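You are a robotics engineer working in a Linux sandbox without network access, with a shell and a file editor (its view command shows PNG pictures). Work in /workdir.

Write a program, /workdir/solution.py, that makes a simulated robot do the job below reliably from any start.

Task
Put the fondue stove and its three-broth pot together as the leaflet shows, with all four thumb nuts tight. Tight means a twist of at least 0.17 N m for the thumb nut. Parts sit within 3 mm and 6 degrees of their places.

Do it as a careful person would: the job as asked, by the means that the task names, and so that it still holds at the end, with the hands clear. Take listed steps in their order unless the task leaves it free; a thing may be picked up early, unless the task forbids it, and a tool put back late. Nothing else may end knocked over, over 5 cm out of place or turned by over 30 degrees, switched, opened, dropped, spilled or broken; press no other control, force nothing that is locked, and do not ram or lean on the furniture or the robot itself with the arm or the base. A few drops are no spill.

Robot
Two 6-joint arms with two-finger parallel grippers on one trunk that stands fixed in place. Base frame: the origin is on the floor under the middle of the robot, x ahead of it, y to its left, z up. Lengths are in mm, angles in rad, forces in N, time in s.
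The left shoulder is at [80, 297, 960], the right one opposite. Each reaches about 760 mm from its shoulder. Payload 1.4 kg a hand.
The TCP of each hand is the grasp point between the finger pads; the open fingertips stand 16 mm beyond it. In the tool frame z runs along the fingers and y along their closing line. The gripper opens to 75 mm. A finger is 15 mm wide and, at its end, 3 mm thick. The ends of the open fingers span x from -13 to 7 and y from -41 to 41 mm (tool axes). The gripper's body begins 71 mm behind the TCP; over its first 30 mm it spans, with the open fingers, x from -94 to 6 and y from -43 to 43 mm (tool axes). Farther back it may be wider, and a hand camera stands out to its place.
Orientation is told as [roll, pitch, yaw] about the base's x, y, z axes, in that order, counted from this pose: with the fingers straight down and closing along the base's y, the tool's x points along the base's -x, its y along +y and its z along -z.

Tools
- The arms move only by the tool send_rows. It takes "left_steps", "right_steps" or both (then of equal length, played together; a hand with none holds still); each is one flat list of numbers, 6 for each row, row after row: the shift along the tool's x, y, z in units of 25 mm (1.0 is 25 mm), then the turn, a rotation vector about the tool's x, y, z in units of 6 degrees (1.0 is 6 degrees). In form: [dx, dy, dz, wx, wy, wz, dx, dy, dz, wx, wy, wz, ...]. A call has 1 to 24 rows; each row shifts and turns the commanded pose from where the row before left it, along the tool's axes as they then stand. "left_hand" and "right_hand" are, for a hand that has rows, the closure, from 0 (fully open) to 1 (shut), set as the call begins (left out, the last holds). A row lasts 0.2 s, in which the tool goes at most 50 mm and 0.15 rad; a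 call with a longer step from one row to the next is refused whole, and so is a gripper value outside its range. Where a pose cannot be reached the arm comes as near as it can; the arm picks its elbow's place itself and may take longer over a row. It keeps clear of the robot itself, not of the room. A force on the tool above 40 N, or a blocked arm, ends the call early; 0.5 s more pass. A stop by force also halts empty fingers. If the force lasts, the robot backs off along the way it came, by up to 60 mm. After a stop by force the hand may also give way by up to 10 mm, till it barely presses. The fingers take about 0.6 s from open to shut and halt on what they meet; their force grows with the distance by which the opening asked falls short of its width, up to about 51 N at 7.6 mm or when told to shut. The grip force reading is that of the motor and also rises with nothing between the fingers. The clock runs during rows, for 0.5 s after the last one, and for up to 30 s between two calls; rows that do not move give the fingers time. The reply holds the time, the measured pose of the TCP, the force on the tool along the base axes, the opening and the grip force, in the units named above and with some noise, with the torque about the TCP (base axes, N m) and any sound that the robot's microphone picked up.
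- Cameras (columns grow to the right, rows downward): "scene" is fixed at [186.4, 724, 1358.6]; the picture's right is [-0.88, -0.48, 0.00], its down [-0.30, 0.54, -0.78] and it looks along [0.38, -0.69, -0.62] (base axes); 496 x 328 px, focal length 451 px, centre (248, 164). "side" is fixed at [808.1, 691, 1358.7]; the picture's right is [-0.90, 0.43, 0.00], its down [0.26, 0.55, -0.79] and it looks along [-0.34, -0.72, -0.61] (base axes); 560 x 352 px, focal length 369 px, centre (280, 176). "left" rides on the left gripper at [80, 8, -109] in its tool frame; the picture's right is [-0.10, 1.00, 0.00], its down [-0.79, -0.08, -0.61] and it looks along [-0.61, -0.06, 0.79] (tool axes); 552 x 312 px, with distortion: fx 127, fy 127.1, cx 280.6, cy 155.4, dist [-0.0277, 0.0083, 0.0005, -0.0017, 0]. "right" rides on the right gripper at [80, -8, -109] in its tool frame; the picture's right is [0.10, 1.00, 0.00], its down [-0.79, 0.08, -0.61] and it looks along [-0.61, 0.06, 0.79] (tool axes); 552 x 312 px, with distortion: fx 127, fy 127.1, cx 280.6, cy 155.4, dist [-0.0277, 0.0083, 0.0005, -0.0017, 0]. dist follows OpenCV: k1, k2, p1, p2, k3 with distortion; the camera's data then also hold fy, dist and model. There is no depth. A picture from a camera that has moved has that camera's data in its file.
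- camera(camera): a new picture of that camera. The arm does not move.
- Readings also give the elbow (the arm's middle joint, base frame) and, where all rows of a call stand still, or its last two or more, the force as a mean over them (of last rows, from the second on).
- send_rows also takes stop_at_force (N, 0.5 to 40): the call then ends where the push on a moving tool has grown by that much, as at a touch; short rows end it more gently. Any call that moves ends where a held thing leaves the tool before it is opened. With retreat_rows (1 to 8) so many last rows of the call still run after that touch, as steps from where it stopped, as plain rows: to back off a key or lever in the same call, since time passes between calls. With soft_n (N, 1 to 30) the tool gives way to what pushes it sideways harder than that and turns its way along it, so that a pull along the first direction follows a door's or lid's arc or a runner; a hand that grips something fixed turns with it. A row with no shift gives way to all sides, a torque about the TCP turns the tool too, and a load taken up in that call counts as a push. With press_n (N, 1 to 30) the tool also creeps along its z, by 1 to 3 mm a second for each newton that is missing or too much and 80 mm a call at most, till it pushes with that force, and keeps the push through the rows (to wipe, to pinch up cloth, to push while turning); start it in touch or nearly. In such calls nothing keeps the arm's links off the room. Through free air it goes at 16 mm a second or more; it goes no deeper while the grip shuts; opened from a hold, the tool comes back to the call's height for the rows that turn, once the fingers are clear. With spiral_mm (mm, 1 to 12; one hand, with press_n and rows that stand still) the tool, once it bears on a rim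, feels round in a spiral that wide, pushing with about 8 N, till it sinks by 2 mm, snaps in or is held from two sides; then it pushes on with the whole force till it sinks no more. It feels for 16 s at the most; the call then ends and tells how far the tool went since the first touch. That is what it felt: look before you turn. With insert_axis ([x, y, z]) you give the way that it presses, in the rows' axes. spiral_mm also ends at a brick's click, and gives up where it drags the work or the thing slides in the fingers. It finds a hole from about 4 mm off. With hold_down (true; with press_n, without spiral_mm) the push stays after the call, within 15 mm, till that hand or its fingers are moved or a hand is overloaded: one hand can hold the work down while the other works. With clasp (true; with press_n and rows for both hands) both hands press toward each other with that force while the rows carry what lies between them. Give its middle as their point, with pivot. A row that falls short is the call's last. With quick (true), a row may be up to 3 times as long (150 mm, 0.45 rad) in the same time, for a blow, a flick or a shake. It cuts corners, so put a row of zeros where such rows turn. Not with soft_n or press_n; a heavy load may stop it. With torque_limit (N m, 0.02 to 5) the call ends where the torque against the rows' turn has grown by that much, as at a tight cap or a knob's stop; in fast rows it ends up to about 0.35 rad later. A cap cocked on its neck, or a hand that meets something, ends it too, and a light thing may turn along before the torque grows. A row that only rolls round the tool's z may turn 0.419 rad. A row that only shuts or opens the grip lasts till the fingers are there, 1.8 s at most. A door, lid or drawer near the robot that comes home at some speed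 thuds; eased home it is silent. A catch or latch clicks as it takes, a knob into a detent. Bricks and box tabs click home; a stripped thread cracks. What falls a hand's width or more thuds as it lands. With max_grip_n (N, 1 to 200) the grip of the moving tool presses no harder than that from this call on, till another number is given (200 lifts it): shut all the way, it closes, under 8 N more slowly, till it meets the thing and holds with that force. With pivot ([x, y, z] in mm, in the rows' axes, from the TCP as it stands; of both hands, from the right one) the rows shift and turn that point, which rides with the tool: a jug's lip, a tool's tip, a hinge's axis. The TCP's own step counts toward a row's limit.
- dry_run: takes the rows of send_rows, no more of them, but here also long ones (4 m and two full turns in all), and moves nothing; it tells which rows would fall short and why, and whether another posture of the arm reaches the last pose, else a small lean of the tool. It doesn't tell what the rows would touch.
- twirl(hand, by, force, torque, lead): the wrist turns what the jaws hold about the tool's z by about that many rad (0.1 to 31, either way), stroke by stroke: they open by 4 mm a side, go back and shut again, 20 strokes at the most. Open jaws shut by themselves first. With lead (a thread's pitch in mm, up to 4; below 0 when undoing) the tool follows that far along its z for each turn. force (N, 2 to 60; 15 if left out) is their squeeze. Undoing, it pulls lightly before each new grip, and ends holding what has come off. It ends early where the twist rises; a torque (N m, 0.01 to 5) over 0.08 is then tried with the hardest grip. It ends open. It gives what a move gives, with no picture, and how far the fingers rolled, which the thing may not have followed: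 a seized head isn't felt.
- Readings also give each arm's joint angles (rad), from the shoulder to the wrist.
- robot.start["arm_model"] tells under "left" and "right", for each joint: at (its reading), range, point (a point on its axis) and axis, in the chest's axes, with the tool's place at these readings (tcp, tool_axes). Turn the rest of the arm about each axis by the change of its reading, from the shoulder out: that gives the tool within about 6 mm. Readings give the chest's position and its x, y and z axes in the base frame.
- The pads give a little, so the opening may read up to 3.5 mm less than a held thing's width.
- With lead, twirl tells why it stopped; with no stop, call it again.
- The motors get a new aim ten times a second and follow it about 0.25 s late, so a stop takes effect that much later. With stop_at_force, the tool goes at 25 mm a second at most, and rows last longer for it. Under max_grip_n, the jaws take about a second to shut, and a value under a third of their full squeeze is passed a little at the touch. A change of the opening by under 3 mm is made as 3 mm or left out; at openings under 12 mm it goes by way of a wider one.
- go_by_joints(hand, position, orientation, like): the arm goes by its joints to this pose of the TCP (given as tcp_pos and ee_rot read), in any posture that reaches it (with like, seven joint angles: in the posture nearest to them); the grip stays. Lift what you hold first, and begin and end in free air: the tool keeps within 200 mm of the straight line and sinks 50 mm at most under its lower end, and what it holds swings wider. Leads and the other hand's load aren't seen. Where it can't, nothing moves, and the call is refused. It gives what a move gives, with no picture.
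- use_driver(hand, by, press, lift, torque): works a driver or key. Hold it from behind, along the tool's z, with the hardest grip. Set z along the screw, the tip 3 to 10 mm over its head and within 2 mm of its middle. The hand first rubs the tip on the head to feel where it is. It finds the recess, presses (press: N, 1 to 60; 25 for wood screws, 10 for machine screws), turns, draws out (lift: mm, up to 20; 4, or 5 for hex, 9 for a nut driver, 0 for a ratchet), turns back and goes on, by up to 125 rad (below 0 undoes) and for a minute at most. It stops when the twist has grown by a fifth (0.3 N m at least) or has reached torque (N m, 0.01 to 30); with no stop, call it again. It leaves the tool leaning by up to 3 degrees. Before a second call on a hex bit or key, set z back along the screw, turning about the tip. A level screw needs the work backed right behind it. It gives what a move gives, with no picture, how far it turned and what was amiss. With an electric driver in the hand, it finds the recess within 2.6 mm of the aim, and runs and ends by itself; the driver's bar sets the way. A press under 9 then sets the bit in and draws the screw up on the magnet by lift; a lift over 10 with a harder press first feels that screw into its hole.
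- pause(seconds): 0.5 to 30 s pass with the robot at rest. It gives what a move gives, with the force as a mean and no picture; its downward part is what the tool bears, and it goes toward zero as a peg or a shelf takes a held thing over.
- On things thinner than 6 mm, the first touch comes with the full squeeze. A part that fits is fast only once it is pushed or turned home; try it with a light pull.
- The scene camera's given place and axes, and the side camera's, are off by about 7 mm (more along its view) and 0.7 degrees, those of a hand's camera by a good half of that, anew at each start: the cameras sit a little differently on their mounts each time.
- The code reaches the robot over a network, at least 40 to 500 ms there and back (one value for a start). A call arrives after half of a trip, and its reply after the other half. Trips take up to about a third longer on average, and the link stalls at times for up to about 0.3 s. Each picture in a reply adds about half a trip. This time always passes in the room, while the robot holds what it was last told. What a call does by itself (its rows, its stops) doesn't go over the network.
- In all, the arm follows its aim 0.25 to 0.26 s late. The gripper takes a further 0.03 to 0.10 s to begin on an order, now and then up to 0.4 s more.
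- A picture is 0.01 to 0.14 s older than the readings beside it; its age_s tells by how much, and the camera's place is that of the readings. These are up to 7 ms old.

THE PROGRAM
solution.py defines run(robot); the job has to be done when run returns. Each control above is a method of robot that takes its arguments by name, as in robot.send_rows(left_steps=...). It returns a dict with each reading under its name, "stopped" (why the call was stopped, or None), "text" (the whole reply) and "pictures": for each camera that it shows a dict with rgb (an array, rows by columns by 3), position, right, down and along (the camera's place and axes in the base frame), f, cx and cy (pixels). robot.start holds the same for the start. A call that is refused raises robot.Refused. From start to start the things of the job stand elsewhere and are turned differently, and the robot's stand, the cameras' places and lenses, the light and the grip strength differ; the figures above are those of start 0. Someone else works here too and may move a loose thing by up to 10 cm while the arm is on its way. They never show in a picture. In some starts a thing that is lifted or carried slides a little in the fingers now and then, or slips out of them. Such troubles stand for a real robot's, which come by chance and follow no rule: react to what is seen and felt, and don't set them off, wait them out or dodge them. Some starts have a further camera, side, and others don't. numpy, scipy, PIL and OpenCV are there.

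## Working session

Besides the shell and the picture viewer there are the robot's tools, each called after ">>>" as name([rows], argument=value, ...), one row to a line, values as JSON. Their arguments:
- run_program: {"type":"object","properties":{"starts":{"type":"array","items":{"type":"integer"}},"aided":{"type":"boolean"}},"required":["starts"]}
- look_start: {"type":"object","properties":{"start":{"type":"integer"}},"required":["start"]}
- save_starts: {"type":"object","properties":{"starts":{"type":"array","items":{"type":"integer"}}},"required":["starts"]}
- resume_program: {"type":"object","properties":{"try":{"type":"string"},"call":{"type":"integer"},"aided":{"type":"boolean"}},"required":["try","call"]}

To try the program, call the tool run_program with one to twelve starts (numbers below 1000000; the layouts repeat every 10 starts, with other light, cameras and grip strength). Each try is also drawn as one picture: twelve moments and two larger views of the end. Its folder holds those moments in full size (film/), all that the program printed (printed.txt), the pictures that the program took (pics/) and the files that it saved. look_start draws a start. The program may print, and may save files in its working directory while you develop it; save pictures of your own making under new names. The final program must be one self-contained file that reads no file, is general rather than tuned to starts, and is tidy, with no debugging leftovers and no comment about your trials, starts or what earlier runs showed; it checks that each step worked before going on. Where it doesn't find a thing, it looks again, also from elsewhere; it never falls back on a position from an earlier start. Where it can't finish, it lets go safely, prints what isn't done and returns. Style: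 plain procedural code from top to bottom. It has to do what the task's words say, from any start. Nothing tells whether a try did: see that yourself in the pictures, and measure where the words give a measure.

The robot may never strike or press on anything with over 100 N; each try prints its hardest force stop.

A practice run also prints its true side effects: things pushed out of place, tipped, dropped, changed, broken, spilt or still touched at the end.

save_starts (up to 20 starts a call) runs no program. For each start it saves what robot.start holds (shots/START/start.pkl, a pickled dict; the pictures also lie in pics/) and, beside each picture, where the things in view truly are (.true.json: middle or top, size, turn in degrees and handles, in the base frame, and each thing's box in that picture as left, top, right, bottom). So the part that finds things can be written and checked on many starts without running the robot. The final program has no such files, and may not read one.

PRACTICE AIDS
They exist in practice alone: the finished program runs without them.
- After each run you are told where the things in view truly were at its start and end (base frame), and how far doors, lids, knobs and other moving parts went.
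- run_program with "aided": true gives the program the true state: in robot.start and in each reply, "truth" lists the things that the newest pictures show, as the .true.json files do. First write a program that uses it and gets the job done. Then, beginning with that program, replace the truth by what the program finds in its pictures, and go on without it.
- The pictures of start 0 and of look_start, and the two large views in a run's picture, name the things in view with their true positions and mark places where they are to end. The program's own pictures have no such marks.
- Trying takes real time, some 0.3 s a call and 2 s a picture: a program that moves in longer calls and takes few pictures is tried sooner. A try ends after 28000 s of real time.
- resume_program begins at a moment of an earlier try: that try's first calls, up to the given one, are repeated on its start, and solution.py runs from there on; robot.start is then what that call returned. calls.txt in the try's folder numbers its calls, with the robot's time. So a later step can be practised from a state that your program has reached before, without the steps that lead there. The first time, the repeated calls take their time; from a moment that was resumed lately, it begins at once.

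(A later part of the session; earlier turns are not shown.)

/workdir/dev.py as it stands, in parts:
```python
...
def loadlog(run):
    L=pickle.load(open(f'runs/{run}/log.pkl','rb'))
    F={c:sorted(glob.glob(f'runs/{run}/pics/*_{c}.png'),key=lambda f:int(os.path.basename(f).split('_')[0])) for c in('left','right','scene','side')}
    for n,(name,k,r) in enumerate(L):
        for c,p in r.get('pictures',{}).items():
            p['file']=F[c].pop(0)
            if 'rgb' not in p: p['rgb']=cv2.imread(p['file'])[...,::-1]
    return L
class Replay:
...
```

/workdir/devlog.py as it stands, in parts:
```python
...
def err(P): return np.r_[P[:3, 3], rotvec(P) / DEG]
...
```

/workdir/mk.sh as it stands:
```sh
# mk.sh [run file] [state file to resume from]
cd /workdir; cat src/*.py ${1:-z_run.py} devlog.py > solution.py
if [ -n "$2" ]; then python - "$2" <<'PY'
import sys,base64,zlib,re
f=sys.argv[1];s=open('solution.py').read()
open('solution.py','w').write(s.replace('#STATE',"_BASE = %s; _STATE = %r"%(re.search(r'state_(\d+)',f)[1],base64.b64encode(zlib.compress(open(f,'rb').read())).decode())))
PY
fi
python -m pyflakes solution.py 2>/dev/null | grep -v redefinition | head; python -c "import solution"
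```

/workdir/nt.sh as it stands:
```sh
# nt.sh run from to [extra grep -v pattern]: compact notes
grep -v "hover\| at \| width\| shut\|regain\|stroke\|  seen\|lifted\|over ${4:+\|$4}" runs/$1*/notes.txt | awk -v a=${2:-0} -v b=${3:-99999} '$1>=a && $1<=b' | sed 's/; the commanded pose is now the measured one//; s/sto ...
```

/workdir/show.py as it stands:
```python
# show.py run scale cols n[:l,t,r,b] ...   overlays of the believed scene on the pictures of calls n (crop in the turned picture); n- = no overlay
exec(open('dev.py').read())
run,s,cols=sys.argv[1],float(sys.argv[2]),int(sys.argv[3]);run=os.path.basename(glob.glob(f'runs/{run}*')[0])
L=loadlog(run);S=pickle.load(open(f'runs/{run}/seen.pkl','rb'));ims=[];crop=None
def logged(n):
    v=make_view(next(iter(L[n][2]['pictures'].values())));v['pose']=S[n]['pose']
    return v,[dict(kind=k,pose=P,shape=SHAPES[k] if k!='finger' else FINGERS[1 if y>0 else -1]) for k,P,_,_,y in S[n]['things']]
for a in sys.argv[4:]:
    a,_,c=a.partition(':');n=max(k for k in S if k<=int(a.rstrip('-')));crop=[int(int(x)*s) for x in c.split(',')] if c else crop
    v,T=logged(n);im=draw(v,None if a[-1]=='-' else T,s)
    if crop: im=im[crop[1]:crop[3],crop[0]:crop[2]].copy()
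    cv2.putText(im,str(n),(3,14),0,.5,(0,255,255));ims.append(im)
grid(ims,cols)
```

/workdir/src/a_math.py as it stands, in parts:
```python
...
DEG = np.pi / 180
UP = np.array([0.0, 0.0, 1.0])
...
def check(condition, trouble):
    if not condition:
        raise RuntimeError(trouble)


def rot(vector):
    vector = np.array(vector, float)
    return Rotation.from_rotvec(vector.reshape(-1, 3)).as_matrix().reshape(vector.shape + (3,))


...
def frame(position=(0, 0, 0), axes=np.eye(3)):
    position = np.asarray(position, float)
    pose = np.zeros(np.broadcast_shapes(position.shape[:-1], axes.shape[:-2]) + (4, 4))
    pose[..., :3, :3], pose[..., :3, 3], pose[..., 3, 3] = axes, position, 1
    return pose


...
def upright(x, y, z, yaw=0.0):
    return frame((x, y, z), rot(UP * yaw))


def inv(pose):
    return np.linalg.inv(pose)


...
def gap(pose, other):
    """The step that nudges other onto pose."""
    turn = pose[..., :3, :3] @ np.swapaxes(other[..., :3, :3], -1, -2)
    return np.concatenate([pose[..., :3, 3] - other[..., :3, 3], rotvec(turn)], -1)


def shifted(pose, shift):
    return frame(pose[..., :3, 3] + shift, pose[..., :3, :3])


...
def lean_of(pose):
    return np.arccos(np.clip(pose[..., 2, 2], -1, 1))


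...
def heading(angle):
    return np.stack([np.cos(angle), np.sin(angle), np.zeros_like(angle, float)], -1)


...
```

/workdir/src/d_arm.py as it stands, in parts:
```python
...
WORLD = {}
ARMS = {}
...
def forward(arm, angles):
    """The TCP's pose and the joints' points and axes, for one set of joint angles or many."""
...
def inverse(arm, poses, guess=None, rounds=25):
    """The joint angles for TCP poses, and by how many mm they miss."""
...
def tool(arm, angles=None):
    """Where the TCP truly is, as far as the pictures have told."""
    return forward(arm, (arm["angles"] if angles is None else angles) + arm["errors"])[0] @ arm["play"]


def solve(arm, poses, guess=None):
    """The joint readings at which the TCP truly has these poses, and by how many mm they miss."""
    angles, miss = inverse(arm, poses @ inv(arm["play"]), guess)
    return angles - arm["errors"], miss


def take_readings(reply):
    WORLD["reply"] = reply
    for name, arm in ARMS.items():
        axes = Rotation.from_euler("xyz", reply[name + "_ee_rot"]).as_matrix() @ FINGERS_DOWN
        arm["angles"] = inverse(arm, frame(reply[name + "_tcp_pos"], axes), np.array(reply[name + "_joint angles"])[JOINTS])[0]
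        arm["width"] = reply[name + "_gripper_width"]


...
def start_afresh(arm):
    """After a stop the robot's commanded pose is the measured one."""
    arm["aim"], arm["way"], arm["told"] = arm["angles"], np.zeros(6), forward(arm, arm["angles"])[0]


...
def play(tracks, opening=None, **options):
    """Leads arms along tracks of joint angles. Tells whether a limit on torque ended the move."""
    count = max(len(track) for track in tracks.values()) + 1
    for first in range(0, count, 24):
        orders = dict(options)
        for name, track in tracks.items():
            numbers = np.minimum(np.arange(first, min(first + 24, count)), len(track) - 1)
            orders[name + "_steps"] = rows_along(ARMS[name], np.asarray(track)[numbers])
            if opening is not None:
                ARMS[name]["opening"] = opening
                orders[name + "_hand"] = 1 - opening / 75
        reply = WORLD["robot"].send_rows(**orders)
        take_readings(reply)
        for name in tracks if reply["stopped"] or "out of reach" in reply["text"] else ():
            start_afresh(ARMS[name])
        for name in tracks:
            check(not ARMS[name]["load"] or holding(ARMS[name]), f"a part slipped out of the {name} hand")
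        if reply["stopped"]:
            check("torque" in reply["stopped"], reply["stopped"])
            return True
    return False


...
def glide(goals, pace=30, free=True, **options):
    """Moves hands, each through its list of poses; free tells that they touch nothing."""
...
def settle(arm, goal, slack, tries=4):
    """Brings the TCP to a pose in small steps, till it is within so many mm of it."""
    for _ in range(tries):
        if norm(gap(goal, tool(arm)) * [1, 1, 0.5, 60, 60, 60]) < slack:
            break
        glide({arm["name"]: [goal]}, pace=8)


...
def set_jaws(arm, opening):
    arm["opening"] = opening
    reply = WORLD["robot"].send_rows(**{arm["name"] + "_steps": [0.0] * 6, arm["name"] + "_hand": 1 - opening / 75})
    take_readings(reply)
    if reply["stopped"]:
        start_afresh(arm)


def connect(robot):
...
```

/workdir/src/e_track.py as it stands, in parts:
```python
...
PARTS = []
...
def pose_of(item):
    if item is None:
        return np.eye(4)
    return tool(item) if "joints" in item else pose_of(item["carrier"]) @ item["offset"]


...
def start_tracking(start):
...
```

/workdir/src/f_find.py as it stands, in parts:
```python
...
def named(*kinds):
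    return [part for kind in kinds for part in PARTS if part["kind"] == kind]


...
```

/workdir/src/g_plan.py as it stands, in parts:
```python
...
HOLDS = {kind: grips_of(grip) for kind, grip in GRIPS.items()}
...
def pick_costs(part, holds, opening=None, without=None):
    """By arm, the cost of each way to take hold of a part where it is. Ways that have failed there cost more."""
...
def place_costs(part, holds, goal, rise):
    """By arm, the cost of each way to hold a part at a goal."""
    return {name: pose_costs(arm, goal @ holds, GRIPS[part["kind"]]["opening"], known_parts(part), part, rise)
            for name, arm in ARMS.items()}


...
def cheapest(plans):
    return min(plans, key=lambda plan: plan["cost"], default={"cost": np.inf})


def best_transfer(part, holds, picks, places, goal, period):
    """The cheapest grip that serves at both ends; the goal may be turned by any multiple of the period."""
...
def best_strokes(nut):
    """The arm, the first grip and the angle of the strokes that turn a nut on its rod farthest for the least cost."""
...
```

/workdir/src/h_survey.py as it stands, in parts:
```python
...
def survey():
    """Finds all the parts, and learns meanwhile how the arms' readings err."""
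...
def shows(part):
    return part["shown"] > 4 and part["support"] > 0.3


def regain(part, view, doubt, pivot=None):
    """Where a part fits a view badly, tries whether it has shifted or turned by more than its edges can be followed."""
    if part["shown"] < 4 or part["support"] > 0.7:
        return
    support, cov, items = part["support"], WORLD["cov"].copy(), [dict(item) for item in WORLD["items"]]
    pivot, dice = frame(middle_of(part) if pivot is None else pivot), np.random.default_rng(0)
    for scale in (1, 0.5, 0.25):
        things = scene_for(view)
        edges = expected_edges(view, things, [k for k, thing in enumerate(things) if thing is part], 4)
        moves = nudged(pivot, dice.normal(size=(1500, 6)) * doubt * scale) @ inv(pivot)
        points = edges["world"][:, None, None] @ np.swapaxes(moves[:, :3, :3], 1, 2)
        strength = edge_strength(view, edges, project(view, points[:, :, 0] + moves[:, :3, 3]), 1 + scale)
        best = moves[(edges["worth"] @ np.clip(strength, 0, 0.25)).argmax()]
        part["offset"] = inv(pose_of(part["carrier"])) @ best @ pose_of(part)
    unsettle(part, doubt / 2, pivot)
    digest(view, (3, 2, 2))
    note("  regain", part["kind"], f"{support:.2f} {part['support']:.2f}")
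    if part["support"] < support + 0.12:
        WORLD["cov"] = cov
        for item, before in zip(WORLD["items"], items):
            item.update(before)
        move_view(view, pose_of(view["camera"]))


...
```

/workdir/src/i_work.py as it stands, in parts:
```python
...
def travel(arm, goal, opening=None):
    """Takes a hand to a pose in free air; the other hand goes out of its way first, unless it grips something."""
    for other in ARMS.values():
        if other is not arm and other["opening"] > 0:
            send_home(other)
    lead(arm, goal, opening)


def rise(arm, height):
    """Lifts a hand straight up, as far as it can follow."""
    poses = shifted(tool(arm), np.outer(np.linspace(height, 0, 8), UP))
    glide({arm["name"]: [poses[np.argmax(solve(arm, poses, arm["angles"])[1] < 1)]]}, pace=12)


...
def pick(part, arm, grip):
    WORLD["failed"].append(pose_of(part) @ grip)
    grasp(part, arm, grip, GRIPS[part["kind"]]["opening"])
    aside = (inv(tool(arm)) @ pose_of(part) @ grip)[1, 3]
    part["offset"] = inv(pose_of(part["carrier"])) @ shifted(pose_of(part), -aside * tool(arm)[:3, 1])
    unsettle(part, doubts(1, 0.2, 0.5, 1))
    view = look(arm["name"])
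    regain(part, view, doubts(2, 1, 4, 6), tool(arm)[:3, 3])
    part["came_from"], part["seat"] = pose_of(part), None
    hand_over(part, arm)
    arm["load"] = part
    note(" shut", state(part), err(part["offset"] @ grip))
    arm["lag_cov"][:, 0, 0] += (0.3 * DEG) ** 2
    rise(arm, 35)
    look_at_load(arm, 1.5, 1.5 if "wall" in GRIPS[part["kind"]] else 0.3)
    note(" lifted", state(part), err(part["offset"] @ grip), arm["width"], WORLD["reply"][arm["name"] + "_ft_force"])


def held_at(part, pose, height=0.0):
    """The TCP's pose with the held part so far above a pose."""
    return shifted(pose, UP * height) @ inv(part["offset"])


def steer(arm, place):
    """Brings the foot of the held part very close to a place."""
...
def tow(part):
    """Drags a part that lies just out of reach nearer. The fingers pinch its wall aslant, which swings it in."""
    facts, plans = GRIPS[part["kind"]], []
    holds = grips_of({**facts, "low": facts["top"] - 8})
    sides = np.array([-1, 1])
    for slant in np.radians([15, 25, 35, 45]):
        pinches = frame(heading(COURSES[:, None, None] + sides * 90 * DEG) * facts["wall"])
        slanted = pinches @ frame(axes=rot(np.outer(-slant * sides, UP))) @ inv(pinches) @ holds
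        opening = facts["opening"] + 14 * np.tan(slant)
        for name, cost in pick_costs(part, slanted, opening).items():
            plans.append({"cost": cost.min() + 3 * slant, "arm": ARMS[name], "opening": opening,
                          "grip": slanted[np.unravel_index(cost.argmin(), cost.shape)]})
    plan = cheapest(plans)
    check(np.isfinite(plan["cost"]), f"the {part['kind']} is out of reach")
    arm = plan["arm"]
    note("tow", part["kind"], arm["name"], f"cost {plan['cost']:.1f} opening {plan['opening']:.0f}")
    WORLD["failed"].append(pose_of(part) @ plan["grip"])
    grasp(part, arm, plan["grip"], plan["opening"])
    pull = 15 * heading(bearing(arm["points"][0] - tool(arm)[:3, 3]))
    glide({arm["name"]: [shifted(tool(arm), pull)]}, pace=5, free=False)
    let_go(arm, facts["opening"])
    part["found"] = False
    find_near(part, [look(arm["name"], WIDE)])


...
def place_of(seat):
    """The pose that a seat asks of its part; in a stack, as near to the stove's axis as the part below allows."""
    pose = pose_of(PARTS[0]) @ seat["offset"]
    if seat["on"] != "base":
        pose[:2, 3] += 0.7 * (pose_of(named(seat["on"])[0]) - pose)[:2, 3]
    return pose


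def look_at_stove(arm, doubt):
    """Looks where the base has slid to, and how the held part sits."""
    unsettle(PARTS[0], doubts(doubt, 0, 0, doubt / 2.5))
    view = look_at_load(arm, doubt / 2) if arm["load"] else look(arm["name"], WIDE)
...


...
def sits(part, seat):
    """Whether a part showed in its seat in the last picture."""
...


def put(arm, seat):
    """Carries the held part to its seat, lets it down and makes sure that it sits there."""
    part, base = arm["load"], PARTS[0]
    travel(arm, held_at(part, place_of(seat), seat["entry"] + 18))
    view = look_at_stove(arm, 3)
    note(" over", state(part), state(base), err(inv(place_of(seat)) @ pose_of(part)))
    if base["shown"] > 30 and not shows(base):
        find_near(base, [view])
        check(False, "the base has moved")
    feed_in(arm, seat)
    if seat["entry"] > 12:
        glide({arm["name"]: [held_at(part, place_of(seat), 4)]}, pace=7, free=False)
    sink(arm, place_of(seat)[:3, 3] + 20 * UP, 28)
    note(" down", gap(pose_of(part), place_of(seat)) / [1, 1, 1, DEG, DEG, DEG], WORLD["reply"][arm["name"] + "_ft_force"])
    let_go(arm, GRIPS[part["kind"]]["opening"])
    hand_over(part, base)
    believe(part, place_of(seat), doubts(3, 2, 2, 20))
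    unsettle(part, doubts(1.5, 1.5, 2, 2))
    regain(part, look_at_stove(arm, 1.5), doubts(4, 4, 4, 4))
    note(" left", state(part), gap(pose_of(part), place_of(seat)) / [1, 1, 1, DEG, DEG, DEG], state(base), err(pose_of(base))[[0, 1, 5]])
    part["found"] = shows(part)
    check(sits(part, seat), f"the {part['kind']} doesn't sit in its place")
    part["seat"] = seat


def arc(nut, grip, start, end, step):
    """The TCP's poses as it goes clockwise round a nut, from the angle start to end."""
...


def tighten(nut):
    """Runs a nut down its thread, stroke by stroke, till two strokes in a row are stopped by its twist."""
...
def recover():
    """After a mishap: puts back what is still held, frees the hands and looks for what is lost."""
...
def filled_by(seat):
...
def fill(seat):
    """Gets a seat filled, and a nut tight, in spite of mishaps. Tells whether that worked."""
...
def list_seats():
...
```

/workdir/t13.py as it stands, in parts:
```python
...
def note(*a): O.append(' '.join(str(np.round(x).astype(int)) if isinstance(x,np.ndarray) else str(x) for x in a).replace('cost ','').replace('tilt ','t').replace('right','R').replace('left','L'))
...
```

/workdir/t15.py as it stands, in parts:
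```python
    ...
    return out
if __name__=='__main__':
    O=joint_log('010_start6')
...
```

```bash
cd /workdir; export OMP_NUM_THREADS=1; cat > t18.py <<'E'
# t18.py run arm a b : commanded and measured steps
exec(open('dev.py').read())
def told_track(run):
    L=pickle.load(open(f'runs/{run}/log.pkl','rb'));R=Replay(L);connect(R);out={}
    for n,(name,k,r) in enumerate(L):
        if name!='send_rows': continue
        take_readings(r)
        for a,arm in ARMS.items():
            if a+'_steps' not in k: continue
            for row in np.reshape(k[a+'_steps'],(-1,6)): arm['told']=arm['told']@frame(row[:3]*25,rot(row[3:]*6*DEG))
            if r['stopped'] or 'out of reach' in r['text']: start_afresh(arm)
            out[n,a]=(inverse(arm,arm['told'],arm['angles'])[0],arm['angles'].copy(),arm['told'].copy(),forward(arm,arm['angles'])[0],len(k[a+'_steps'])//6,r[a+'_ft_force'])
    return out
if __name__=='__main__':
    run,a=sys.argv[1:3];f=f'/tmp/told_{run}.pkl'
    if not os.path.exists(f): pickle.dump(told_track(run),open(f,'wb'))
    T=pickle.load(open(f,'rb'));prev=None
    for lo,hi in zip(sys.argv[3::2],sys.argv[4::2]):
      for (n,b),x in T.items():
        if b!=a: continue
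        if prev and int(lo)<=n<=int(hi):
            fm=lambda v,d=2:' '.join(f'{u:.{d}f}'.replace('0.','.',1) if abs(u)<1 else f'{u:.{d}f}' for u in v)
            print(n,'cmd',fm((x[0]-prev[0])[:3]/DEG),'| got',fm((x[1]-prev[1])/DEG),'| lag',fm((x[0]-x[1])[:4]/DEG,1),'| d',fm((x[3]-prev[3])[:3,3],1))
        prev=x
E
python t18.py 012_start6 right 89 106 223 240
```

```text
89 cmd -.26 .55 1.97 | got -.24 .48 2.07 -2.43 -.00 .31 | lag -.0 .4 -.1 -.6 | d -1.7 -3.2 -12.2
91 cmd -.15 .53 -.53 | got -.18 .62 -.45 -.07 -.04 -.05 | lag -.0 .3 -.2 -.6 | d 1.7 -.7 -3.0
92 cmd -.02 -.31 .26 | got -.01 -.00 -.05 .05 -.00 -.01 | lag -.0 .0 .1 -.6 | d .1 -.0 .2
93 cmd -.01 -.17 .12 | got -.00 -.03 -.00 .03 .04 .10 | lag -.0 -.1 .2 -.7 | d .0 -.1 .2
94 cmd -.00 -.00 .09 | got -.01 -.01 .02 -.01 -.00 -.01 | lag -.0 -.1 .3 -.6 | d .0 -.1 .0
95 cmd -.00 -.00 .08 | got -.02 .04 .23 .03 .05 .00 | lag -.0 -.2 .1 -.7 | d -1.2 -1.1 -1.5
96 cmd .08 -.02 -.32 | got .04 -.03 -.05 -.04 .04 .03 | lag .0 -.2 -.1 -.6 | d .3 .5 .5
97 cmd .03 .81 -.30 | got .00 .07 .20 -.28 -.10 -.10 | lag .1 .6 -.6 -.4 | d -.3 .1 -1.3
98 cmd -.00 .41 -.34 | got -.04 .54 -.40 -.13 .09 .07 | lag .1 .5 -.6 -.2 | d 1.4 .2 -2.5
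99 cmd .00 .31 -.17 | got .02 .10 -.05 -.13 -.09 .02 | lag .1 .7 -.7 -.1 | d .2 .7 -.5
100 cmd .00 .31 -.17 | got .17 .62 -.60 .06 .18 .06 | lag -.1 .4 -.3 -.2 | d .7 1.6 -2.4
101 cmd .00 .31 -.17 | got .01 .05 .08 -.13 .00 .01 | lag -.1 .6 -.5 -.0 | d -.1 -.0 -.7
102 cmd .00 .31 -.17 | got -.06 .15 -.17 .14 .06 .06 | lag -.0 .8 -.5 -.2 | d .3 -.6 -.6
103 cmd .00 .31 -.17 | got .04 .02 .03 -.06 -.03 -.07 | lag -.1 1.1 -.7 -.1 | d -.2 .3 -.3
104 cmd .00 .31 -.17 | got -.16 .66 -1.21 1.11 -.12 -.00 | lag .1 .7 .3 -1.2 | d 1.0 -.7 -.7
105 cmd .00 .31 -.17 | got .04 .03 .11 -.14 .01 .04 | lag .0 1.0 .0 -1.1 | d -.3 .2 -.7
106 cmd .00 .31 -.17 | got .06 .15 -.18 .15 .00 .06 | lag -.0 1.2 .0 -1.2 | d -.3 .5 -.5
223 cmd .30 .73 1.98 | got .28 .59 2.35 -2.77 .67 .34 | lag -.0 .3 .0 -.7 | d -2.7 -.6 -14.5
225 cmd .05 .26 -.50 | got -.02 .47 -.64 -.06 .01 .00 | lag .0 .1 .2 -.7 | d 2.5 1.2 -.5
226 cmd .03 -.70 .98 | got .00 -.17 .96 -.13 -.12 -.05 | lag .0 -.4 .2 -.5 | d -4.0 -1.9 -3.5
227 cmd -.00 -.05 -.63 | got .01 -.06 -.38 .02 .11 .04 | lag .0 -.4 -.0 -.5 | d 2.0 .9 2.5
228 cmd .02 -.00 .51 | got .05 -.09 .29 -.08 -.02 .03 | lag .0 -.3 .2 -.5 | d -1.2 -.1 -.7
229 cmd -.08 .49 -.48 | got -.12 .10 -.14 -.07 -.05 -.05 | lag .0 .1 -.2 -.4 | d 1.2 -.4 .0
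230 cmd .09 -.50 .51 | got .08 -.06 .15 .15 .02 -.05 | lag .1 -.4 .2 -.5 | d -1.4 -.1 -.4
231 cmd -.00 .96 -.73 | got .01 .26 -.18 -.19 .01 .07 | lag .1 .3 -.4 -.3 | d 1.0 .7 -1.0
232 cmd -.00 .24 -.05 | got .02 .17 -.04 .04 .04 .00 | lag .0 .4 -.4 -.4 | d -.3 -.1 -1.3
233 cmd -.00 .30 -.15 | got -.03 .61 -.84 .07 -.04 -.01 | lag .1 .1 .3 -.4 | d 2.7 1.4 -.8
234 cmd .00 .30 -.15 | got -.00 .04 .23 -.22 .03 .05 | lag .1 .4 -.0 -.2 | d -.4 -.3 -1.3
235 cmd -.00 .30 -.15 | got .00 .36 -.09 .08 -.05 -.03 | lag .1 .3 -.1 -.3 | d -.7 -.2 -2.7
236 cmd -.00 .30 -.15 | got .05 .45 -.22 -.06 .05 .03 | lag .0 .2 -.0 -.3 | d .2 .5 -2.6
237 cmd -.23 -.12 3.68 | got -.20 -.03 3.74 -4.59 -.36 -.37 | lag -.0 .1 -.1 -.5 | d -1.7 -2.1 -14.1
238 cmd -.00 .49 -.55 | got -.03 .38 -.49 -.06 -.04 -.01 | lag .0 .2 -.2 -.5 | d 1.9 .9 -.6
239 cmd -.00 .31 -.16 | got -.06 .29 -.25 .16 -.11 -.07 | lag .1 .2 -.1 -.6 | d .2 -.2 -1.3
240 cmd -.00 .31 -.16 | got -.01 .01 .14 -.26 -.02 .00 | lag .1 .5 -.4 -.4 | d .2 .1 -.5
```

```bash
cd /workdir; export OMP_NUM_THREADS=1; awk '$1>=331 && $1<=420' runs/012_start9/notes.txt | cut -c1-120 | grep -v "width\| at "; python show.py 012_start9 2 4 336:176,90,376,290 345 366 385 405 412 416 420
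```

```text
332  shut leg 0.85/56 [1. 0.6 0.9 0.3 0.5 0.1]
334   regain leg 0.69 0.76
334  lifted leg 0.69/57 [0.6 0.5 -0.8 0.4 1.4 0.1] 19.1 [-0.3, -0.9, -2.3]
336  over leg 0.93/54 base 0.73/35 [-2.8 -1.1 125.9 -1.6 -1. 1.9]
338   regain base 0.69 0.66
352  peck leg 0.84/52 [0. 0.] [1.9 -0.9 3.8] [1. 1.3 -7.5] [-0.1 1. -0.4]
362  down [5.7 4.2 -2.3 0.8 -0.5 0.1] [-11.9, -4.5, 10.7]
366   regain base 0.60 0.60
366  left leg 0.95/76 [5.8 3.5 -1. 0.1 -0.5 -0.] base 0.60/72 [504.7 -103.6 -0.5]
366 TROUBLE the leg doesn't sit in its place
369 fit leg [572.3 -37.1] right cost 1.5 tilt 40
371  hover leg 0.86/65 [-2.5 -0.7 0.2]
373  hover leg 0.98/67 [0.5 0.4 0.]
376  shut leg 0.81/40 [-0.1 0.6 -0.8 -0.2 0.1 -0.1]
378  lifted leg 0.90/55 [0.1 0.4 -1.8 -0.3 1. -0.] 19.4 [0.0, 0.3, -3.7]
380   regain leg 0.52 0.91
380   regain base 0.00 0.54
380  over leg 0.94/50 base 0.54/54 [-2.5 35.6 118.8 3.7 0.3 -6.8]
382   regain base 0.43 0.85
391  peck leg 0.87/48 [0. 0.] [-0.1 0.2 4.] [1.6 1.4 -7.4] [-0.3 1.1 0.2]
401  down [7.8 8.6 -2.4 1.2 -0.7 0.9] [-6.8, -1.5, 6.7]
405  left leg 0.87/57 [7. 8.1 -2.9 1.9 -1.7 1.] base 0.85/71 [478.9 -116.3 3.7]
405 TROUBLE the leg doesn't sit in its place
408 fit leg [541.5 -45.1] right cost 1.5 tilt 40
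410  hover leg 0.76/65 [-5.9 0.1 0.4]
412  hover leg 0.77/64 [-0.8 0.3 0.2]
416   regain leg 0.67 0.69
416  shut leg 0.67/33 [-1.5 0.6 -0.8 0.1 0.1 0.1]
418  lifted leg 0.73/52 [-0.9 0.3 -4.5 0.1 1.6 0.2] 19.4 [0.0, 0.6, -2.1]
420   regain leg 0.54 0.78
420   regain base 0.00 0.17
420  over leg 0.79/53 base 0.17/87 [-6.3 43.4 118. 9.6 9.1 -7.4]
420   find near base 0.17 [0. 0.] lean 0
420 TROUBLE the base has moved
```

View /workdir/v/m.png

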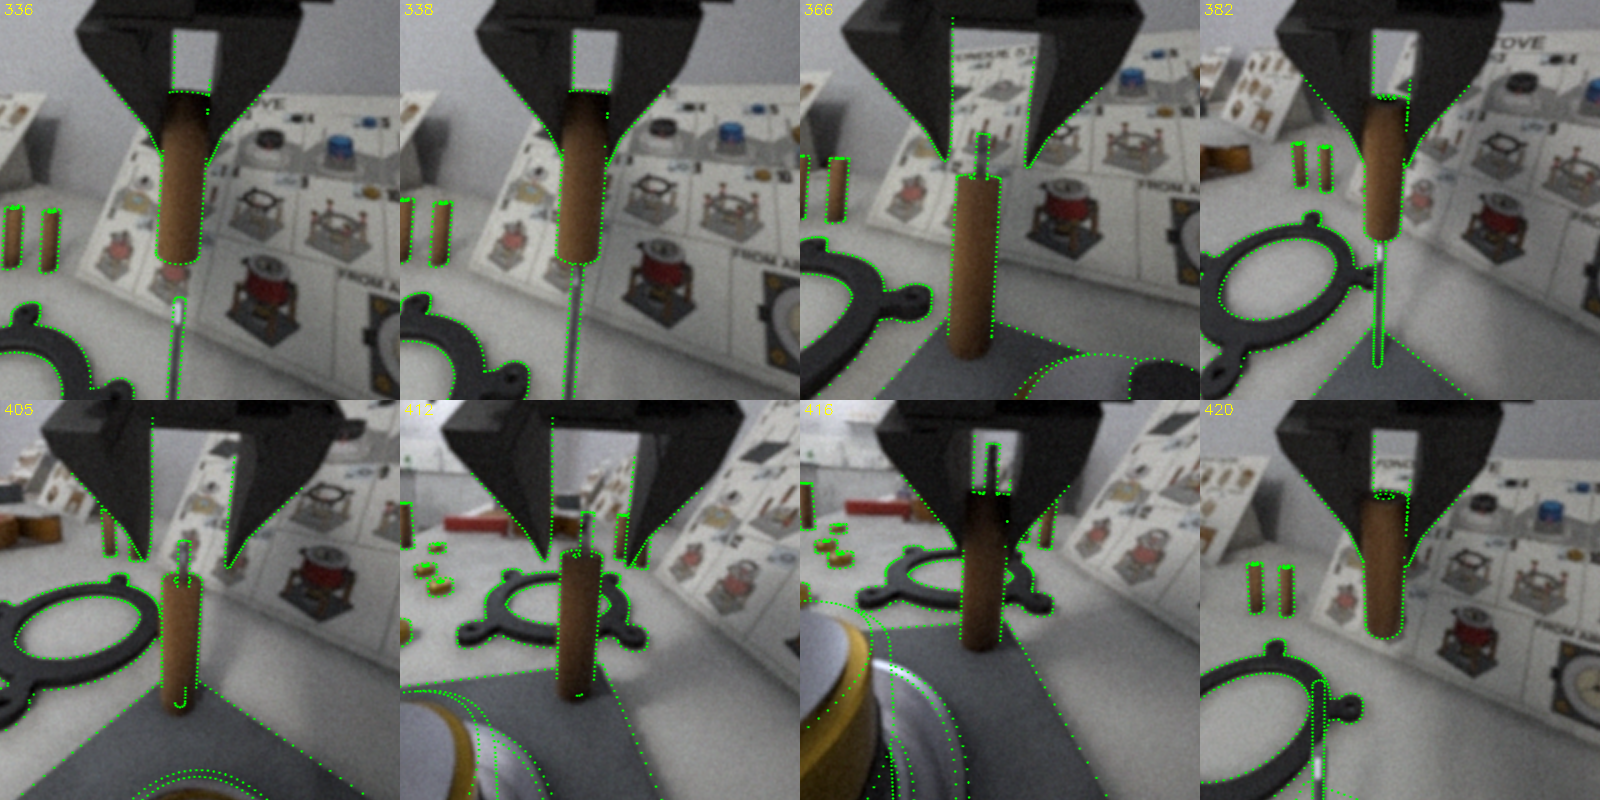

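```bash
cd /workdir; export OMP_NUM_THREADS=1
python - <<'E'
s=open('src/h_survey.py').read()
s=s.replace('if part["shown"] < 4 or part["support"] > 0.7:','if not part["found"] or part["shown"] < 4 or part["support"] > 0.7:')
open('src/h_survey.py','w').write(s)
E
cat > x1.py <<'E'

def begin(robot):
    connect(robot); start_tracking(robot.start); survey()
    WORLD.update(seats=list_seats(), failed=[], first_place=pose_of(PARTS[0])[:3, 3])

def press(arm, **options):
    name = arm["name"]; t0 = WORLD["reply"]["t"]
    reply = WORLD["robot"].send_rows(**{name + "_steps": [0.0] * 12}, insert_axis=[float(x) for x in -tool(arm)[2, :3]], **options)
    take_readings(reply)
    start_afresh(arm)
    return reply, reply["t"] - t0

def circle(arm, centre, radius, bias, phase):
    foot = pose_of(arm["load"])[:3, 3]
    _, points, axes = forward(arm, arm["angles"] + arm["errors"])
    slopes = np.cross(axes[:3], foot - points[:3])
    path = centre + radius * heading(phase + np.arange(9) * np.pi / 4) - UP * bias
    path = np.r_[path, [centre - UP * bias]]
    steps = np.linalg.solve(slopes @ slopes.T + 100 * np.eye(3), slopes @ (path - foot).T).T
    play({arm["name"]: arm["angles"] + np.c_[steps, np.zeros((len(steps), 3))]})

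def take(kind, seat):
    parts = [p for p in named(kind) if p["found"] and not p["seat"]]; holds = HOLDS[kind]; goal = place_of(seat)
    places = place_costs(parts[0], holds, goal, seat["entry"] + 18)
    plan = cheapest(best_transfer(p, holds, pick_costs(p, holds), places, goal, 0) for p in parts)
    note("take", kind, plan["arm"]["name"], f"tilt {180 - lean_of(plan['grip']) / DEG:.0f}")
    seat["offset"] = seat["offset"] @ inv(goal) @ plan["goal"]
    pick(plan["part"], plan["arm"], plan["grip"])
    travel(plan["arm"], held_at(plan["part"], place_of(seat), seat["entry"] + 18))
    look_at_stove(plan["arm"], 3)
    return plan["arm"]

def trials(kind, seat, ways):
    for _ in range(3):
        try:
            arm = take(kind, seat); break
        except RuntimeError as e:
            note("TROUBLE", e); recover()
    part = arm["load"]; dice = np.random.default_rng(int(arm["angles"][0] * 1e4) % 1000); entry = seat["entry"]
    for way in ways:
        settle(arm, held_at(part, place_of(seat), entry + 5), 1.5, 3)
        look_at_stove(arm, 1.5)
        mouth = place_of(seat)[:3, 3] + UP * entry; b0 = pose_of(PARTS[0]); o0 = part["offset"].copy()
        aim = 2.5 * heading(dice.uniform(0, 7))
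        steer(arm, mouth + aim + 2.5 * UP)
        above = pose_of(part)[:3, 3] - mouth; text = ""; t = 0
        if way == "own":
            for radius in (1.5, 2.5, 3.5, 4.5, 3, 2):
                circle(arm, mouth + aim, radius, 5, dice.uniform(0, 7)); t += 1
                text += f"{(pose_of(part)[:3, 3] - mouth)[2]:.1f} "
                if (pose_of(part)[:3, 3] - mouth)[2] < -3.2: break
        else:
            reply, t = press(arm, press_n=way, spiral_mm=5)
            text = "|".join(l for l in reply["text"].split("\n") if ":" not in l[:26] or "stop" in l)[:200] + str(reply["stopped"])
        reached = pose_of(part)[:3, 3] - mouth; force = WORLD["reply"][arm["name"] + "_ft_force"]
        look_at_stove(arm, 2)
        seen = pose_of(part)[:3, 3] - place_of(seat)[:3, 3] - UP * entry
        note("TRIAL", kind, way, above, reached, seen, f"t {t:.0f}", force, "base", gap(pose_of(PARTS[0]), b0)[:2], "slip", err(inv(o0) @ part["offset"])[[0, 1, 2]], f"{lean_of(inv(o0) @ part['offset']) / DEG:.1f}", text)
        glide({arm["name"]: [held_at(part, place_of(seat), min(entry + 8, seen[2] + entry + 10)), held_at(part, place_of(seat), entry + 8)]}, pace=8, free=False)
        look_at_stove(arm, 3)
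    return arm

def yaw_truth(nut):
    T = [t for t in WORLD.get("truth", []) if "nut" in t["name"] and t["centre"][2] > 800]
    return [(t["centre"][2], t["yaw"]) + tuple(v for k, v in t.items() if k not in ("name", "centre", "yaw", "box", "size", "top")) for t in T]

def curve(nut):
    plan = best_strokes(nut); arm, grip, name = plan["arm"], plan["grip"], plan["arm"]["name"]
    for rep in range(3):
        travel(arm, shifted(pose_of(nut) @ grip, UP * 30), 38)
        look_at_stove(arm, 2)
        glide({name: [pose_of(nut) @ upright(0, 0, 1.5) @ grip]}, pace=10); settle(arm, pose_of(nut) @ upright(0, 0, 1.5) @ grip, 1.5, 2)
        set_jaws(arm, (20, 0, 0)[rep]); before = tool(arm); poses = arc(nut, grip, 0, plan["span"], 8 * DEG); out = []
        for pose in poses:
            glide({name: [pose]}, pace=12, free=False)
            r = WORLD["robot"].pause(seconds=0.5)
            out.append(f"{-gap(tool(arm), before)[5] / DEG:.0f}:{r[name + '_moment'][2]:.2f}" + ("!" + r["text"].split("ound")[-1][:30] if "crack" in r["text"] + WORLD["reply"]["text"] else ""))
        note("CURVE", arm["width"], " ".join(out))
        glide({name: [tool(arm)]}, free=False); set_jaws(arm, 38); rise(arm, 30); look_at_stove(arm, 4)
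        note(" after", err(pose_of(PARTS[0]))[[0, 1, 5]], err(nut["offset"])[:3])

def run(robot):
    begin(robot)
    seats = WORLD["seats"]; x, y = pose_of(PARTS[0])[:2, 3]
    nuts = [s for s in seats if s["kind"] == "nut"]; legs = [s for s in seats if s["kind"] == "leg"]
    if x < 525 and y > -78:
        for seat in legs + [s for s in seats if s["kind"] in ("ring", "pot", "divider", "guard")]:
            if not fill(seat): break
    elif x < 525:
        arm = trials("nut", nuts[3], [3, "own", 8, 3, "own", 3])
        put(arm, nuts[3]); nut = filled_by(nuts[3]); tighten(nut); curve(nut)
    elif x < 575:
        trials("nut", nuts[0], [3, "own", 3, "own", 8, 3, "own", 1, "own", 3, 1, "own"])
    else:
        trials("leg", legs[1], ["own", 3, "own", 3, "own", 8, "own", 1, "own", 1])
E
python - <<'E'
s=open('src/i_work.py').read()
s=s.replace('''    part["found"] = shows(part)
    check(sits(part, seat)''','''    part["found"] = shows(part)
    check(part["kind"] in ("leg", "pot", "divider", "guard") or sits(part, seat)''')
open('/tmp/i_work.py','w').write(s)
E
cp src/i_work.py /tmp/i_work_keep.py; cp /tmp/i_work.py src/i_work.py; bash mk.sh x1.py; cp /tmp/i_work_keep.py src/i_work.py; python txt.py 012_start6 818 | head -30
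```

```text
818 send_rows {'torque_limit': 0.25, 'right_steps': 24} | right joints allow a turn about the tool's z of: [2.793, -1.396] / stopped in row 6 (right hand): the torque grew by the amount asked; the commanded pose is now the measured one
```

>>> run_program(starts=[6,16,9,19,0,4], aided=true)

```text
start 6: the program ran to its end; ended at 697 s after 355 calls; force stops 0; side effects: none; picture: runs/013_start6/film.png
truly, at the start (base frame, mm): steel drip dish middle [577.0, 315.0, 750.0], turned 117.0 degrees; black burner cup middle [347.0, -124.0, 754.0], turned -80.0 degrees; blue fuel tin middle [325.0, -11.0, 759.0], turned -124.0 degrees; brass flame cover middle [423.0, 300.0, 749.0], turned 11.0 degrees; snuffer lid middle [309.0, 161.0, 751.0], turned -79.0 degrees; wooden leg middle [372.0, 201.0, 780.0], turned 23.0 degrees; wooden leg middle [429.0, 228.0, 780.0], turned -112.0 degrees; wooden leg middle [376.0, 83.0, 780.0], turned 104.0 degrees; wooden leg middle [373.0, 147.0, 780.0], turned 142.0 degrees; black support ring middle [598.0, 145.0, 745.0], turned -88.0 degrees; red enamel pot middle [583.0, -242.0, 785.0], turned -3.0 degrees; three-way divider middle [305.0, -435.0, 788.0], turned 104.0 degrees; splash guard middle [362.0, -246.0, 751.0], turned -90.0 degrees; thumb nut middle [303.0, 356.0, 746.0], turned -45.0 degrees; thumb nut middle [388.0, 367.0, 746.0], turned 45.0 degrees; thumb nut middle [455.0, 178.0, 746.0], turned 86.0 degrees
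truly, at the end (base frame, mm): steel drip dish middle [577.0, 315.0, 750.0], turned 117.0 degrees; black burner cup middle [347.0, -124.0, 754.0], turned -80.0 degrees; blue fuel tin middle [325.0, -11.0, 759.0], turned -124.0 degrees; brass flame cover middle [423.0, 300.0, 749.0], turned 11.0 degrees; snuffer lid middle [309.0, 161.0, 751.0], turned -79.0 degrees; wooden leg middle [435.0, -118.0, 798.0], turned -33.0 degrees; wooden leg middle [434.0, 17.0, 798.0], turned -162.0 degrees; wooden leg middle [569.0, 18.0, 798.0], turned 53.0 degrees; wooden leg middle [569.0, -117.0, 798.0], turned 49.0 degrees; black support ring middle [502.0, -50.0, 843.0], turned -90.0 degrees; red enamel pot middle [503.0, -50.0, 885.0], turned 90.0 degrees; three-way divider middle [518.0, -49.0, 900.0], turned -89.0 degrees; splash guard middle [503.0, -49.0, 934.0], turned 20.0 degrees; thumb nut middle [303.0, 356.0, 746.0], turned -45.0 degrees; thumb nut middle [388.0, 367.0, 746.0], turned 45.0 degrees; thumb nut middle [455.0, 178.0, 746.0], turned 86.0 degrees
DEV calls 356 pics 81 real 963 cpu 149

start 16: the program ran to its end; ended at 788 s after 481 calls; force stops 0; side effects: none; picture: runs/013_start16/film.png
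truly, at the start (base frame, mm): steel drip dish middle [577.0, 315.0, 750.0], turned 117.0 degrees; black burner cup middle [347.0, -124.0, 754.0], turned -80.0 degrees; blue fuel tin middle [325.0, -11.0, 759.0], turned -124.0 degrees; brass flame cover middle [423.0, 300.0, 749.0], turned 11.0 degrees; snuffer lid middle [309.0, 161.0, 751.0], turned -79.0 degrees; wooden leg middle [372.0, 201.0, 780.0], turned 23.0 degrees; wooden leg middle [429.0, 228.0, 780.0], turned -112.0 degrees; wooden leg middle [376.0, 83.0, 780.0], turned 104.0 degrees; wooden leg middle [373.0, 147.0, 780.0], turned 142.0 degrees; black support ring middle [598.0, 145.0, 745.0], turned -88.0 degrees; red enamel pot middle [583.0, -242.0, 785.0], turned -3.0 degrees; three-way divider middle [305.0, -435.0, 788.0], turned 104.0 degrees; splash guard middle [362.0, -246.0, 751.0], turned -90.0 degrees; thumb nut middle [303.0, 356.0, 746.0], turned -45.0 degrees; thumb nut middle [388.0, 367.0, 746.0], turned 45.0 degrees; thumb nut middle [455.0, 178.0, 746.0], turned 86.0 degrees
truly, at the end (base frame, mm): steel drip dish middle [577.0, 315.0, 750.0], turned 117.0 degrees; black burner cup middle [347.0, -124.0, 754.0], turned -80.0 degrees; blue fuel tin middle [325.0, -11.0, 759.0], turned -124.0 degrees; brass flame cover middle [423.0, 300.0, 749.0], turned 11.0 degrees; snuffer lid middle [309.0, 161.0, 751.0], turned -79.0 degrees; wooden leg middle [435.0, 17.0, 798.0], turned -28.0 degrees; wooden leg middle [569.0, 17.0, 798.0], turned -72.0 degrees; wooden leg middle [433.0, -117.0, 798.0], turned 44.0 degrees; wooden leg middle [569.0, -117.0, 798.0], turned 48.0 degrees; black support ring middle [502.0, -50.0, 843.0], turned -90.0 degrees; red enamel pot middle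 [502.0, -50.0, 885.0], turned 90.0 degrees; three-way divider middle [519.0, -50.0, 900.0], turned -89.0 degrees; splash guard middle [502.0, -49.0, 934.0], turned -143.0 degrees; thumb nut middle [303.0, 356.0, 746.0], turned -45.0 degrees; thumb nut middle [388.0, 367.0, 746.0], turned 45.0 degrees; thumb nut middle [455.0, 178.0, 746.0], turned 86.0 degrees
DEV calls 482 pics 104 real 1052 cpu 190

start 9: the program ran to its end; ended at 278 s after 125 calls; force stops 0; side effects: none; picture: runs/013_start9/film.png
truly, at the start (base frame, mm): steel drip dish middle [515.0, 261.0, 750.0], turned -164.0 degrees; black burner cup middle [307.0, -159.0, 754.0], turned -10.0 degrees; blue fuel tin middle [342.0, -75.0, 759.0], turned -82.0 degrees; brass flame cover middle [293.0, 15.0, 749.0], turned 154.0 degrees; snuffer lid middle [338.0, 107.0, 751.0], turned -111.0 degrees; wooden leg middle [345.0, 232.0, 780.0], turned -97.0 degrees; wooden leg middle [656.0, 265.0, 780.0], turned -107.0 degrees; wooden leg middle [678.0, 219.0, 780.0], turned -113.0 degrees; wooden leg middle [280.0, 321.0, 780.0], turned 148.0 degrees; black support ring middle [536.0, 98.0, 745.0], turned -97.0 degrees; red enamel pot middle [612.0, -405.0, 785.0], turned -85.0 degrees; three-way divider middle [355.0, -451.0, 788.0], turned -107.0 degrees; splash guard middle [337.0, -289.0, 751.0], turned -88.0 degrees; thumb nut middle [403.0, 133.0, 746.0], turned -153.0 degrees; thumb nut middle [338.0, 299.0, 746.0], turned 158.0 degrees; thumb nut middle [400.0, 41.0, 746.0], turned 27.0 degrees
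truly, at the end (base frame, mm): steel drip dish middle [515.0, 261.0, 750.0], turned -164.0 degrees; black burner cup middle [307.0, -159.0, 754.0], turned -10.0 degrees; blue fuel tin middle [342.0, -75.0, 759.0], turned -82.0 degrees; brass flame cover middle [293.0, 15.0, 749.0], turned 154.0 degrees; snuffer lid middle [338.0, 107.0, 751.0], turned -111.0 degrees; wooden leg middle [345.0, 232.0, 780.0], turned -97.0 degrees; wooden leg middle [656.0, 265.0, 780.0], turned -107.0 degrees; wooden leg middle [678.0, 219.0, 780.0], turned -113.0 degrees; wooden leg middle [280.0, 321.0, 780.0], turned 148.0 degrees; black support ring middle [536.0, 98.0, 745.0], turned -97.0 degrees; red enamel pot middle [612.0, -405.0, 785.0], turned -85.0 degrees; three-way divider middle [355.0, -451.0, 788.0], turned -107.0 degrees; splash guard middle [337.0, -289.0, 751.0], turned -88.0 degrees; thumb nut middle [403.0, 133.0, 746.0], turned -153.0 degrees; thumb nut middle [338.0, 299.0, 746.0], turned 158.0 degrees; thumb nut middle [347.0, -139.0, 746.0], turned 39.0 degrees
Traceback (most recent call last):
  File "solution.py", line 1889, in run
    try: _run(_Spy(robot))
         ~~~~^^^^^^^^^^^^^
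  File "solution.py", line 1844, in run
    put(arm, nuts[3]); nut = filled_by(nuts[3]); tighten(nut); curve(nut)
    ~~~^^^^^^^^^^^^^^
  File "solution.py", line 1620, in put
    check(part["kind"] in ("leg", "pot", "divider", "guard") or sits(part, seat), f"the {part['kind']} doesn't sit in its place")
    ~~~~~^^^^^^^^^^^^^^^^^^^^^^^^^^^^^^^^^^^^^^^^^^^^^^^^^^^^^^^^^^^^^^^^^^^^^^^^^^^^^^^^^^^^^^^^^^^^^^^^^^^^^^^^^^^^^^^^^^^^^^^^
  File "solution.py", line 17, in check
    raise RuntimeError(trouble)
RuntimeError: the nut doesn't sit in its place

DEV calls 126 pics 36 real 533 cpu 100

start 19: the program ran to its end; ended at 235 s after 107 calls; force stops 0; side effects: st cup on the floor; st tin on the floor; st nut is still touched; picture: runs/013_start19/film.png
truly, at the start (base frame, mm): steel drip dish middle [515.0, 261.0, 750.0], turned -164.0 degrees; black burner cup middle [307.0, -159.0, 754.0], turned -10.0 degrees; blue fuel tin middle [342.0, -75.0, 759.0], turned -82.0 degrees; brass flame cover middle [293.0, 15.0, 749.0], turned 154.0 degrees; snuffer lid middle [338.0, 107.0, 751.0], turned -111.0 degrees; wooden leg middle [345.0, 232.0, 780.0], turned -97.0 degrees; wooden leg middle [656.0, 265.0, 780.0], turned -107.0 degrees; wooden leg middle [678.0, 219.0, 780.0], turned -113.0 degrees; wooden leg middle [279.0, 321.0, 780.0], turned 148.0 degrees; black support ring middle [536.0, 98.0, 745.0], turned -97.0 degrees; red enamel pot middle [612.0, -405.0, 785.0], turned -85.0 degrees; three-way divider middle [355.0, -451.0, 788.0], turned -107.0 degrees; splash guard middle [337.0, -289.0, 751.0], turned -87.0 degrees; thumb nut middle [403.0, 133.0, 746.0], turned -153.0 degrees; thumb nut middle [338.0, 299.0, 746.0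], turned 158.0 degrees; thumb nut middle [400.0, 42.0, 746.0], turned 27.0 degrees
truly, at the end (base frame, mm): steel drip dish middle [515.0, 261.0, 750.0], turned -164.0 degrees; black burner cup middle [542.0, -409.0, 14.0], turned -137.0 degrees; blue fuel tin middle [799.0, -48.0, 25.0], turned 20.0 degrees; brass flame cover middle [293.0, 15.0, 749.0], turned 154.0 degrees; snuffer lid middle [338.0, 107.0, 751.0], turned -111.0 degrees; wooden leg middle [345.0, 232.0, 780.0], turned -97.0 degrees; wooden leg middle [656.0, 265.0, 780.0], turned -107.0 degrees; wooden leg middle [678.0, 219.0, 780.0], turned -113.0 degrees; wooden leg middle [279.0, 321.0, 780.0], turned 148.0 degrees; black support ring middle [536.0, 98.0, 745.0], turned -97.0 degrees; red enamel pot middle [612.0, -405.0, 785.0], turned -85.0 degrees; three-way divider middle [355.0, -451.0, 788.0], turned -107.0 degrees; splash guard middle [334.0, -302.0, 751.0], turned -83.0 degrees; thumb nut middle [403.0, 133.0, 746.0], turned -153.0 degrees; thumb nut middle [338.0, 299.0, 746.0], turned 158.0 degrees; thumb nut middle [281.0, -193.0, 889.0], turned -11.0 degrees
Traceback (most recent call last):
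  File "solution.py", line 1889, in run
    try: _run(_Spy(robot))
         ~~~~^^^^^^^^^^^^^
  File "solution.py", line 1844, in run
    put(arm, nuts[3]); nut = filled_by(nuts[3]); tighten(nut); curve(nut)
    ~~~^^^^^^^^^^^^^^
  File "solution.py", line 1607, in put
    check(False, "the base has moved")
    ~~~~~^^^^^^^^^^^^^^^^^^^^^^^^^^^^^
  File "solution.py", line 17, in check
    raise RuntimeError(trouble)
RuntimeError: the base has moved

DEV calls 108 pics 34 real 539 cpu 107

start 0: the program ran to its end; ended at 384 s after 202 calls; force stops 0; side effects: st nut is still touched; picture: runs/013_start0/film.png
truly, at the start (base frame, mm): steel drip dish middle [661.0, 322.0, 750.0], turned 44.0 degrees; black burner cup middle [381.0, -110.0, 754.0], turned -90.0 degrees; blue fuel tin middle [309.0, -24.0, 759.0], turned 147.0 degrees; brass flame cover middle [391.0, 14.0, 749.0], turned -92.0 degrees; snuffer lid middle [375.0, 148.0, 751.0], turned -119.0 degrees; wooden leg middle [473.0, 276.0, 780.0], turned 106.0 degrees; wooden leg middle [423.0, 356.0, 780.0], turned -14.0 degrees; wooden leg middle [390.0, -49.0, 780.0], turned -88.0 degrees; wooden leg middle [362.0, 268.0, 780.0], turned 123.0 degrees; black support ring middle [637.0, 149.0, 745.0], turned 84.0 degrees; red enamel pot middle [590.0, -267.0, 785.0], turned -89.0 degrees; three-way divider middle [410.0, -416.0, 788.0], turned -95.0 degrees; splash guard middle [407.0, -236.0, 751.0], turned -97.0 degrees; thumb nut middle [424.0, 223.0, 746.0], turned -33.0 degrees; thumb nut middle [450.0, 79.0, 746.0], turned -178.0 degrees; thumb nut middle [490.0, 128.0, 746.0], turned 77.0 degrees
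truly, at the end (base frame, mm): steel drip dish middle [661.0, 322.0, 750.0], turned 44.0 degrees; black burner cup middle [381.0, -110.0, 754.0], turned -90.0 degrees; blue fuel tin middle [309.0, -24.0, 759.0], turned 147.0 degrees; brass flame cover middle [387.0, 12.0, 749.0], turned -92.0 degrees; snuffer lid middle [375.0, 148.0, 751.0], turned -119.0 degrees; wooden leg middle [473.0, 276.0, 780.0], turned 106.0 degrees; wooden leg middle [423.0, 356.0, 780.0], turned -14.0 degrees; wooden leg middle [390.0, -49.0, 780.0], turned -88.0 degrees; wooden leg middle [362.0, 268.0, 780.0], turned 123.0 degrees; black support ring middle [634.0, 155.0, 745.0], turned 79.0 degrees; red enamel pot middle [590.0, -267.0, 785.0], turned -89.0 degrees; three-way divider middle [410.0, -416.0, 788.0], turned -95.0 degrees; splash guard middle [407.0, -236.0, 751.0], turned -97.0 degrees; thumb nut middle [424.0, 223.0, 746.0], turned -33.0 degrees; thumb nut middle [450.0, 79.0, 746.0], turned -178.0 degrees; thumb nut middle [490.0, 128.0, 746.0], turned 77.0 degrees
DEV calls 203 pics 51 real 698 cpu 114

start 4: the program ran to its end; ended at 421 s after 203 calls; force stops 0; side effects: st leg is still touched; picture: runs/013_start4/film.png
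truly, at the start (base frame, mm): steel drip dish middle [709.0, 278.0, 750.0], turned -140.0 degrees; black burner cup middle [446.0, -154.0, 754.0], turned 151.0 degrees; blue fuel tin middle [418.0, -66.0, 759.0], turned -93.0 degrees; brass flame cover middle [417.0, 43.0, 749.0], turned 143.0 degrees; snuffer lid middle [507.0, 316.0, 751.0], turned -3.0 degrees; wooden leg middle [509.0, 64.0, 780.0], turned 66.0 degrees; wooden leg middle [518.0, 115.0, 780.0], turned -93.0 degrees; wooden leg middle [403.0, 246.0, 780.0], turned -168.0 degrees; wooden leg middle [447.0, 313.0, 780.0], turned -31.0 degrees; black support ring middle [678.0, 98.0, 745.0], turned -81.0 degrees; red enamel pot middle [666.0, -356.0, 785.0], turned 96.0 degrees; three-way divider middle [468.0, -453.0, 788.0], turned 88.0 degrees; splash guard middle [497.0, -296.0, 751.0], turned -89.0 degrees; thumb nut middle [400.0, 332.0, 746.0], turned 149.0 degrees; thumb nut middle [384.0, 149.0, 746.0], turned -81.0 degrees; thumb nut middle [531.0, 165.0, 746.0], turned -5.0 degrees
truly, at the end (base frame, mm): steel drip dish middle [709.0, 278.0, 750.0], turned -140.0 degrees; black burner cup middle [446.0, -154.0, 754.0], turned 151.0 degrees; blue fuel tin middle [418.0, -66.0, 759.0], turned -93.0 degrees; brass flame cover middle [417.0, 43.0, 749.0], turned 143.0 degrees; snuffer lid middle [507.0, 316.0, 751.0], turned -3.0 degrees; wooden leg middle [662.0, -172.0, 905.0], turned 41.0 degrees; wooden leg middle [518.0, 115.0, 780.0], turned -93.0 degrees; wooden leg middle [403.0, 246.0, 780.0], turned -168.0 degrees; wooden leg middle [447.0, 313.0, 780.0], turned -31.0 degrees; black support ring middle [678.0, 98.0, 745.0], turned -81.0 degrees; red enamel pot middle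 [666.0, -356.0, 785.0], turned 96.0 degrees; three-way divider middle [468.0, -453.0, 788.0], turned 88.0 degrees; splash guard middle [497.0, -296.0, 751.0], turned -89.0 degrees; thumb nut middle [400.0, 332.0, 746.0], turned 149.0 degrees; thumb nut middle [384.0, 149.0, 746.0], turned -81.0 degrees; thumb nut middle [531.0, 165.0, 746.0], turned -5.0 degrees
DEV calls 204 pics 56 real 703 cpu 124
```

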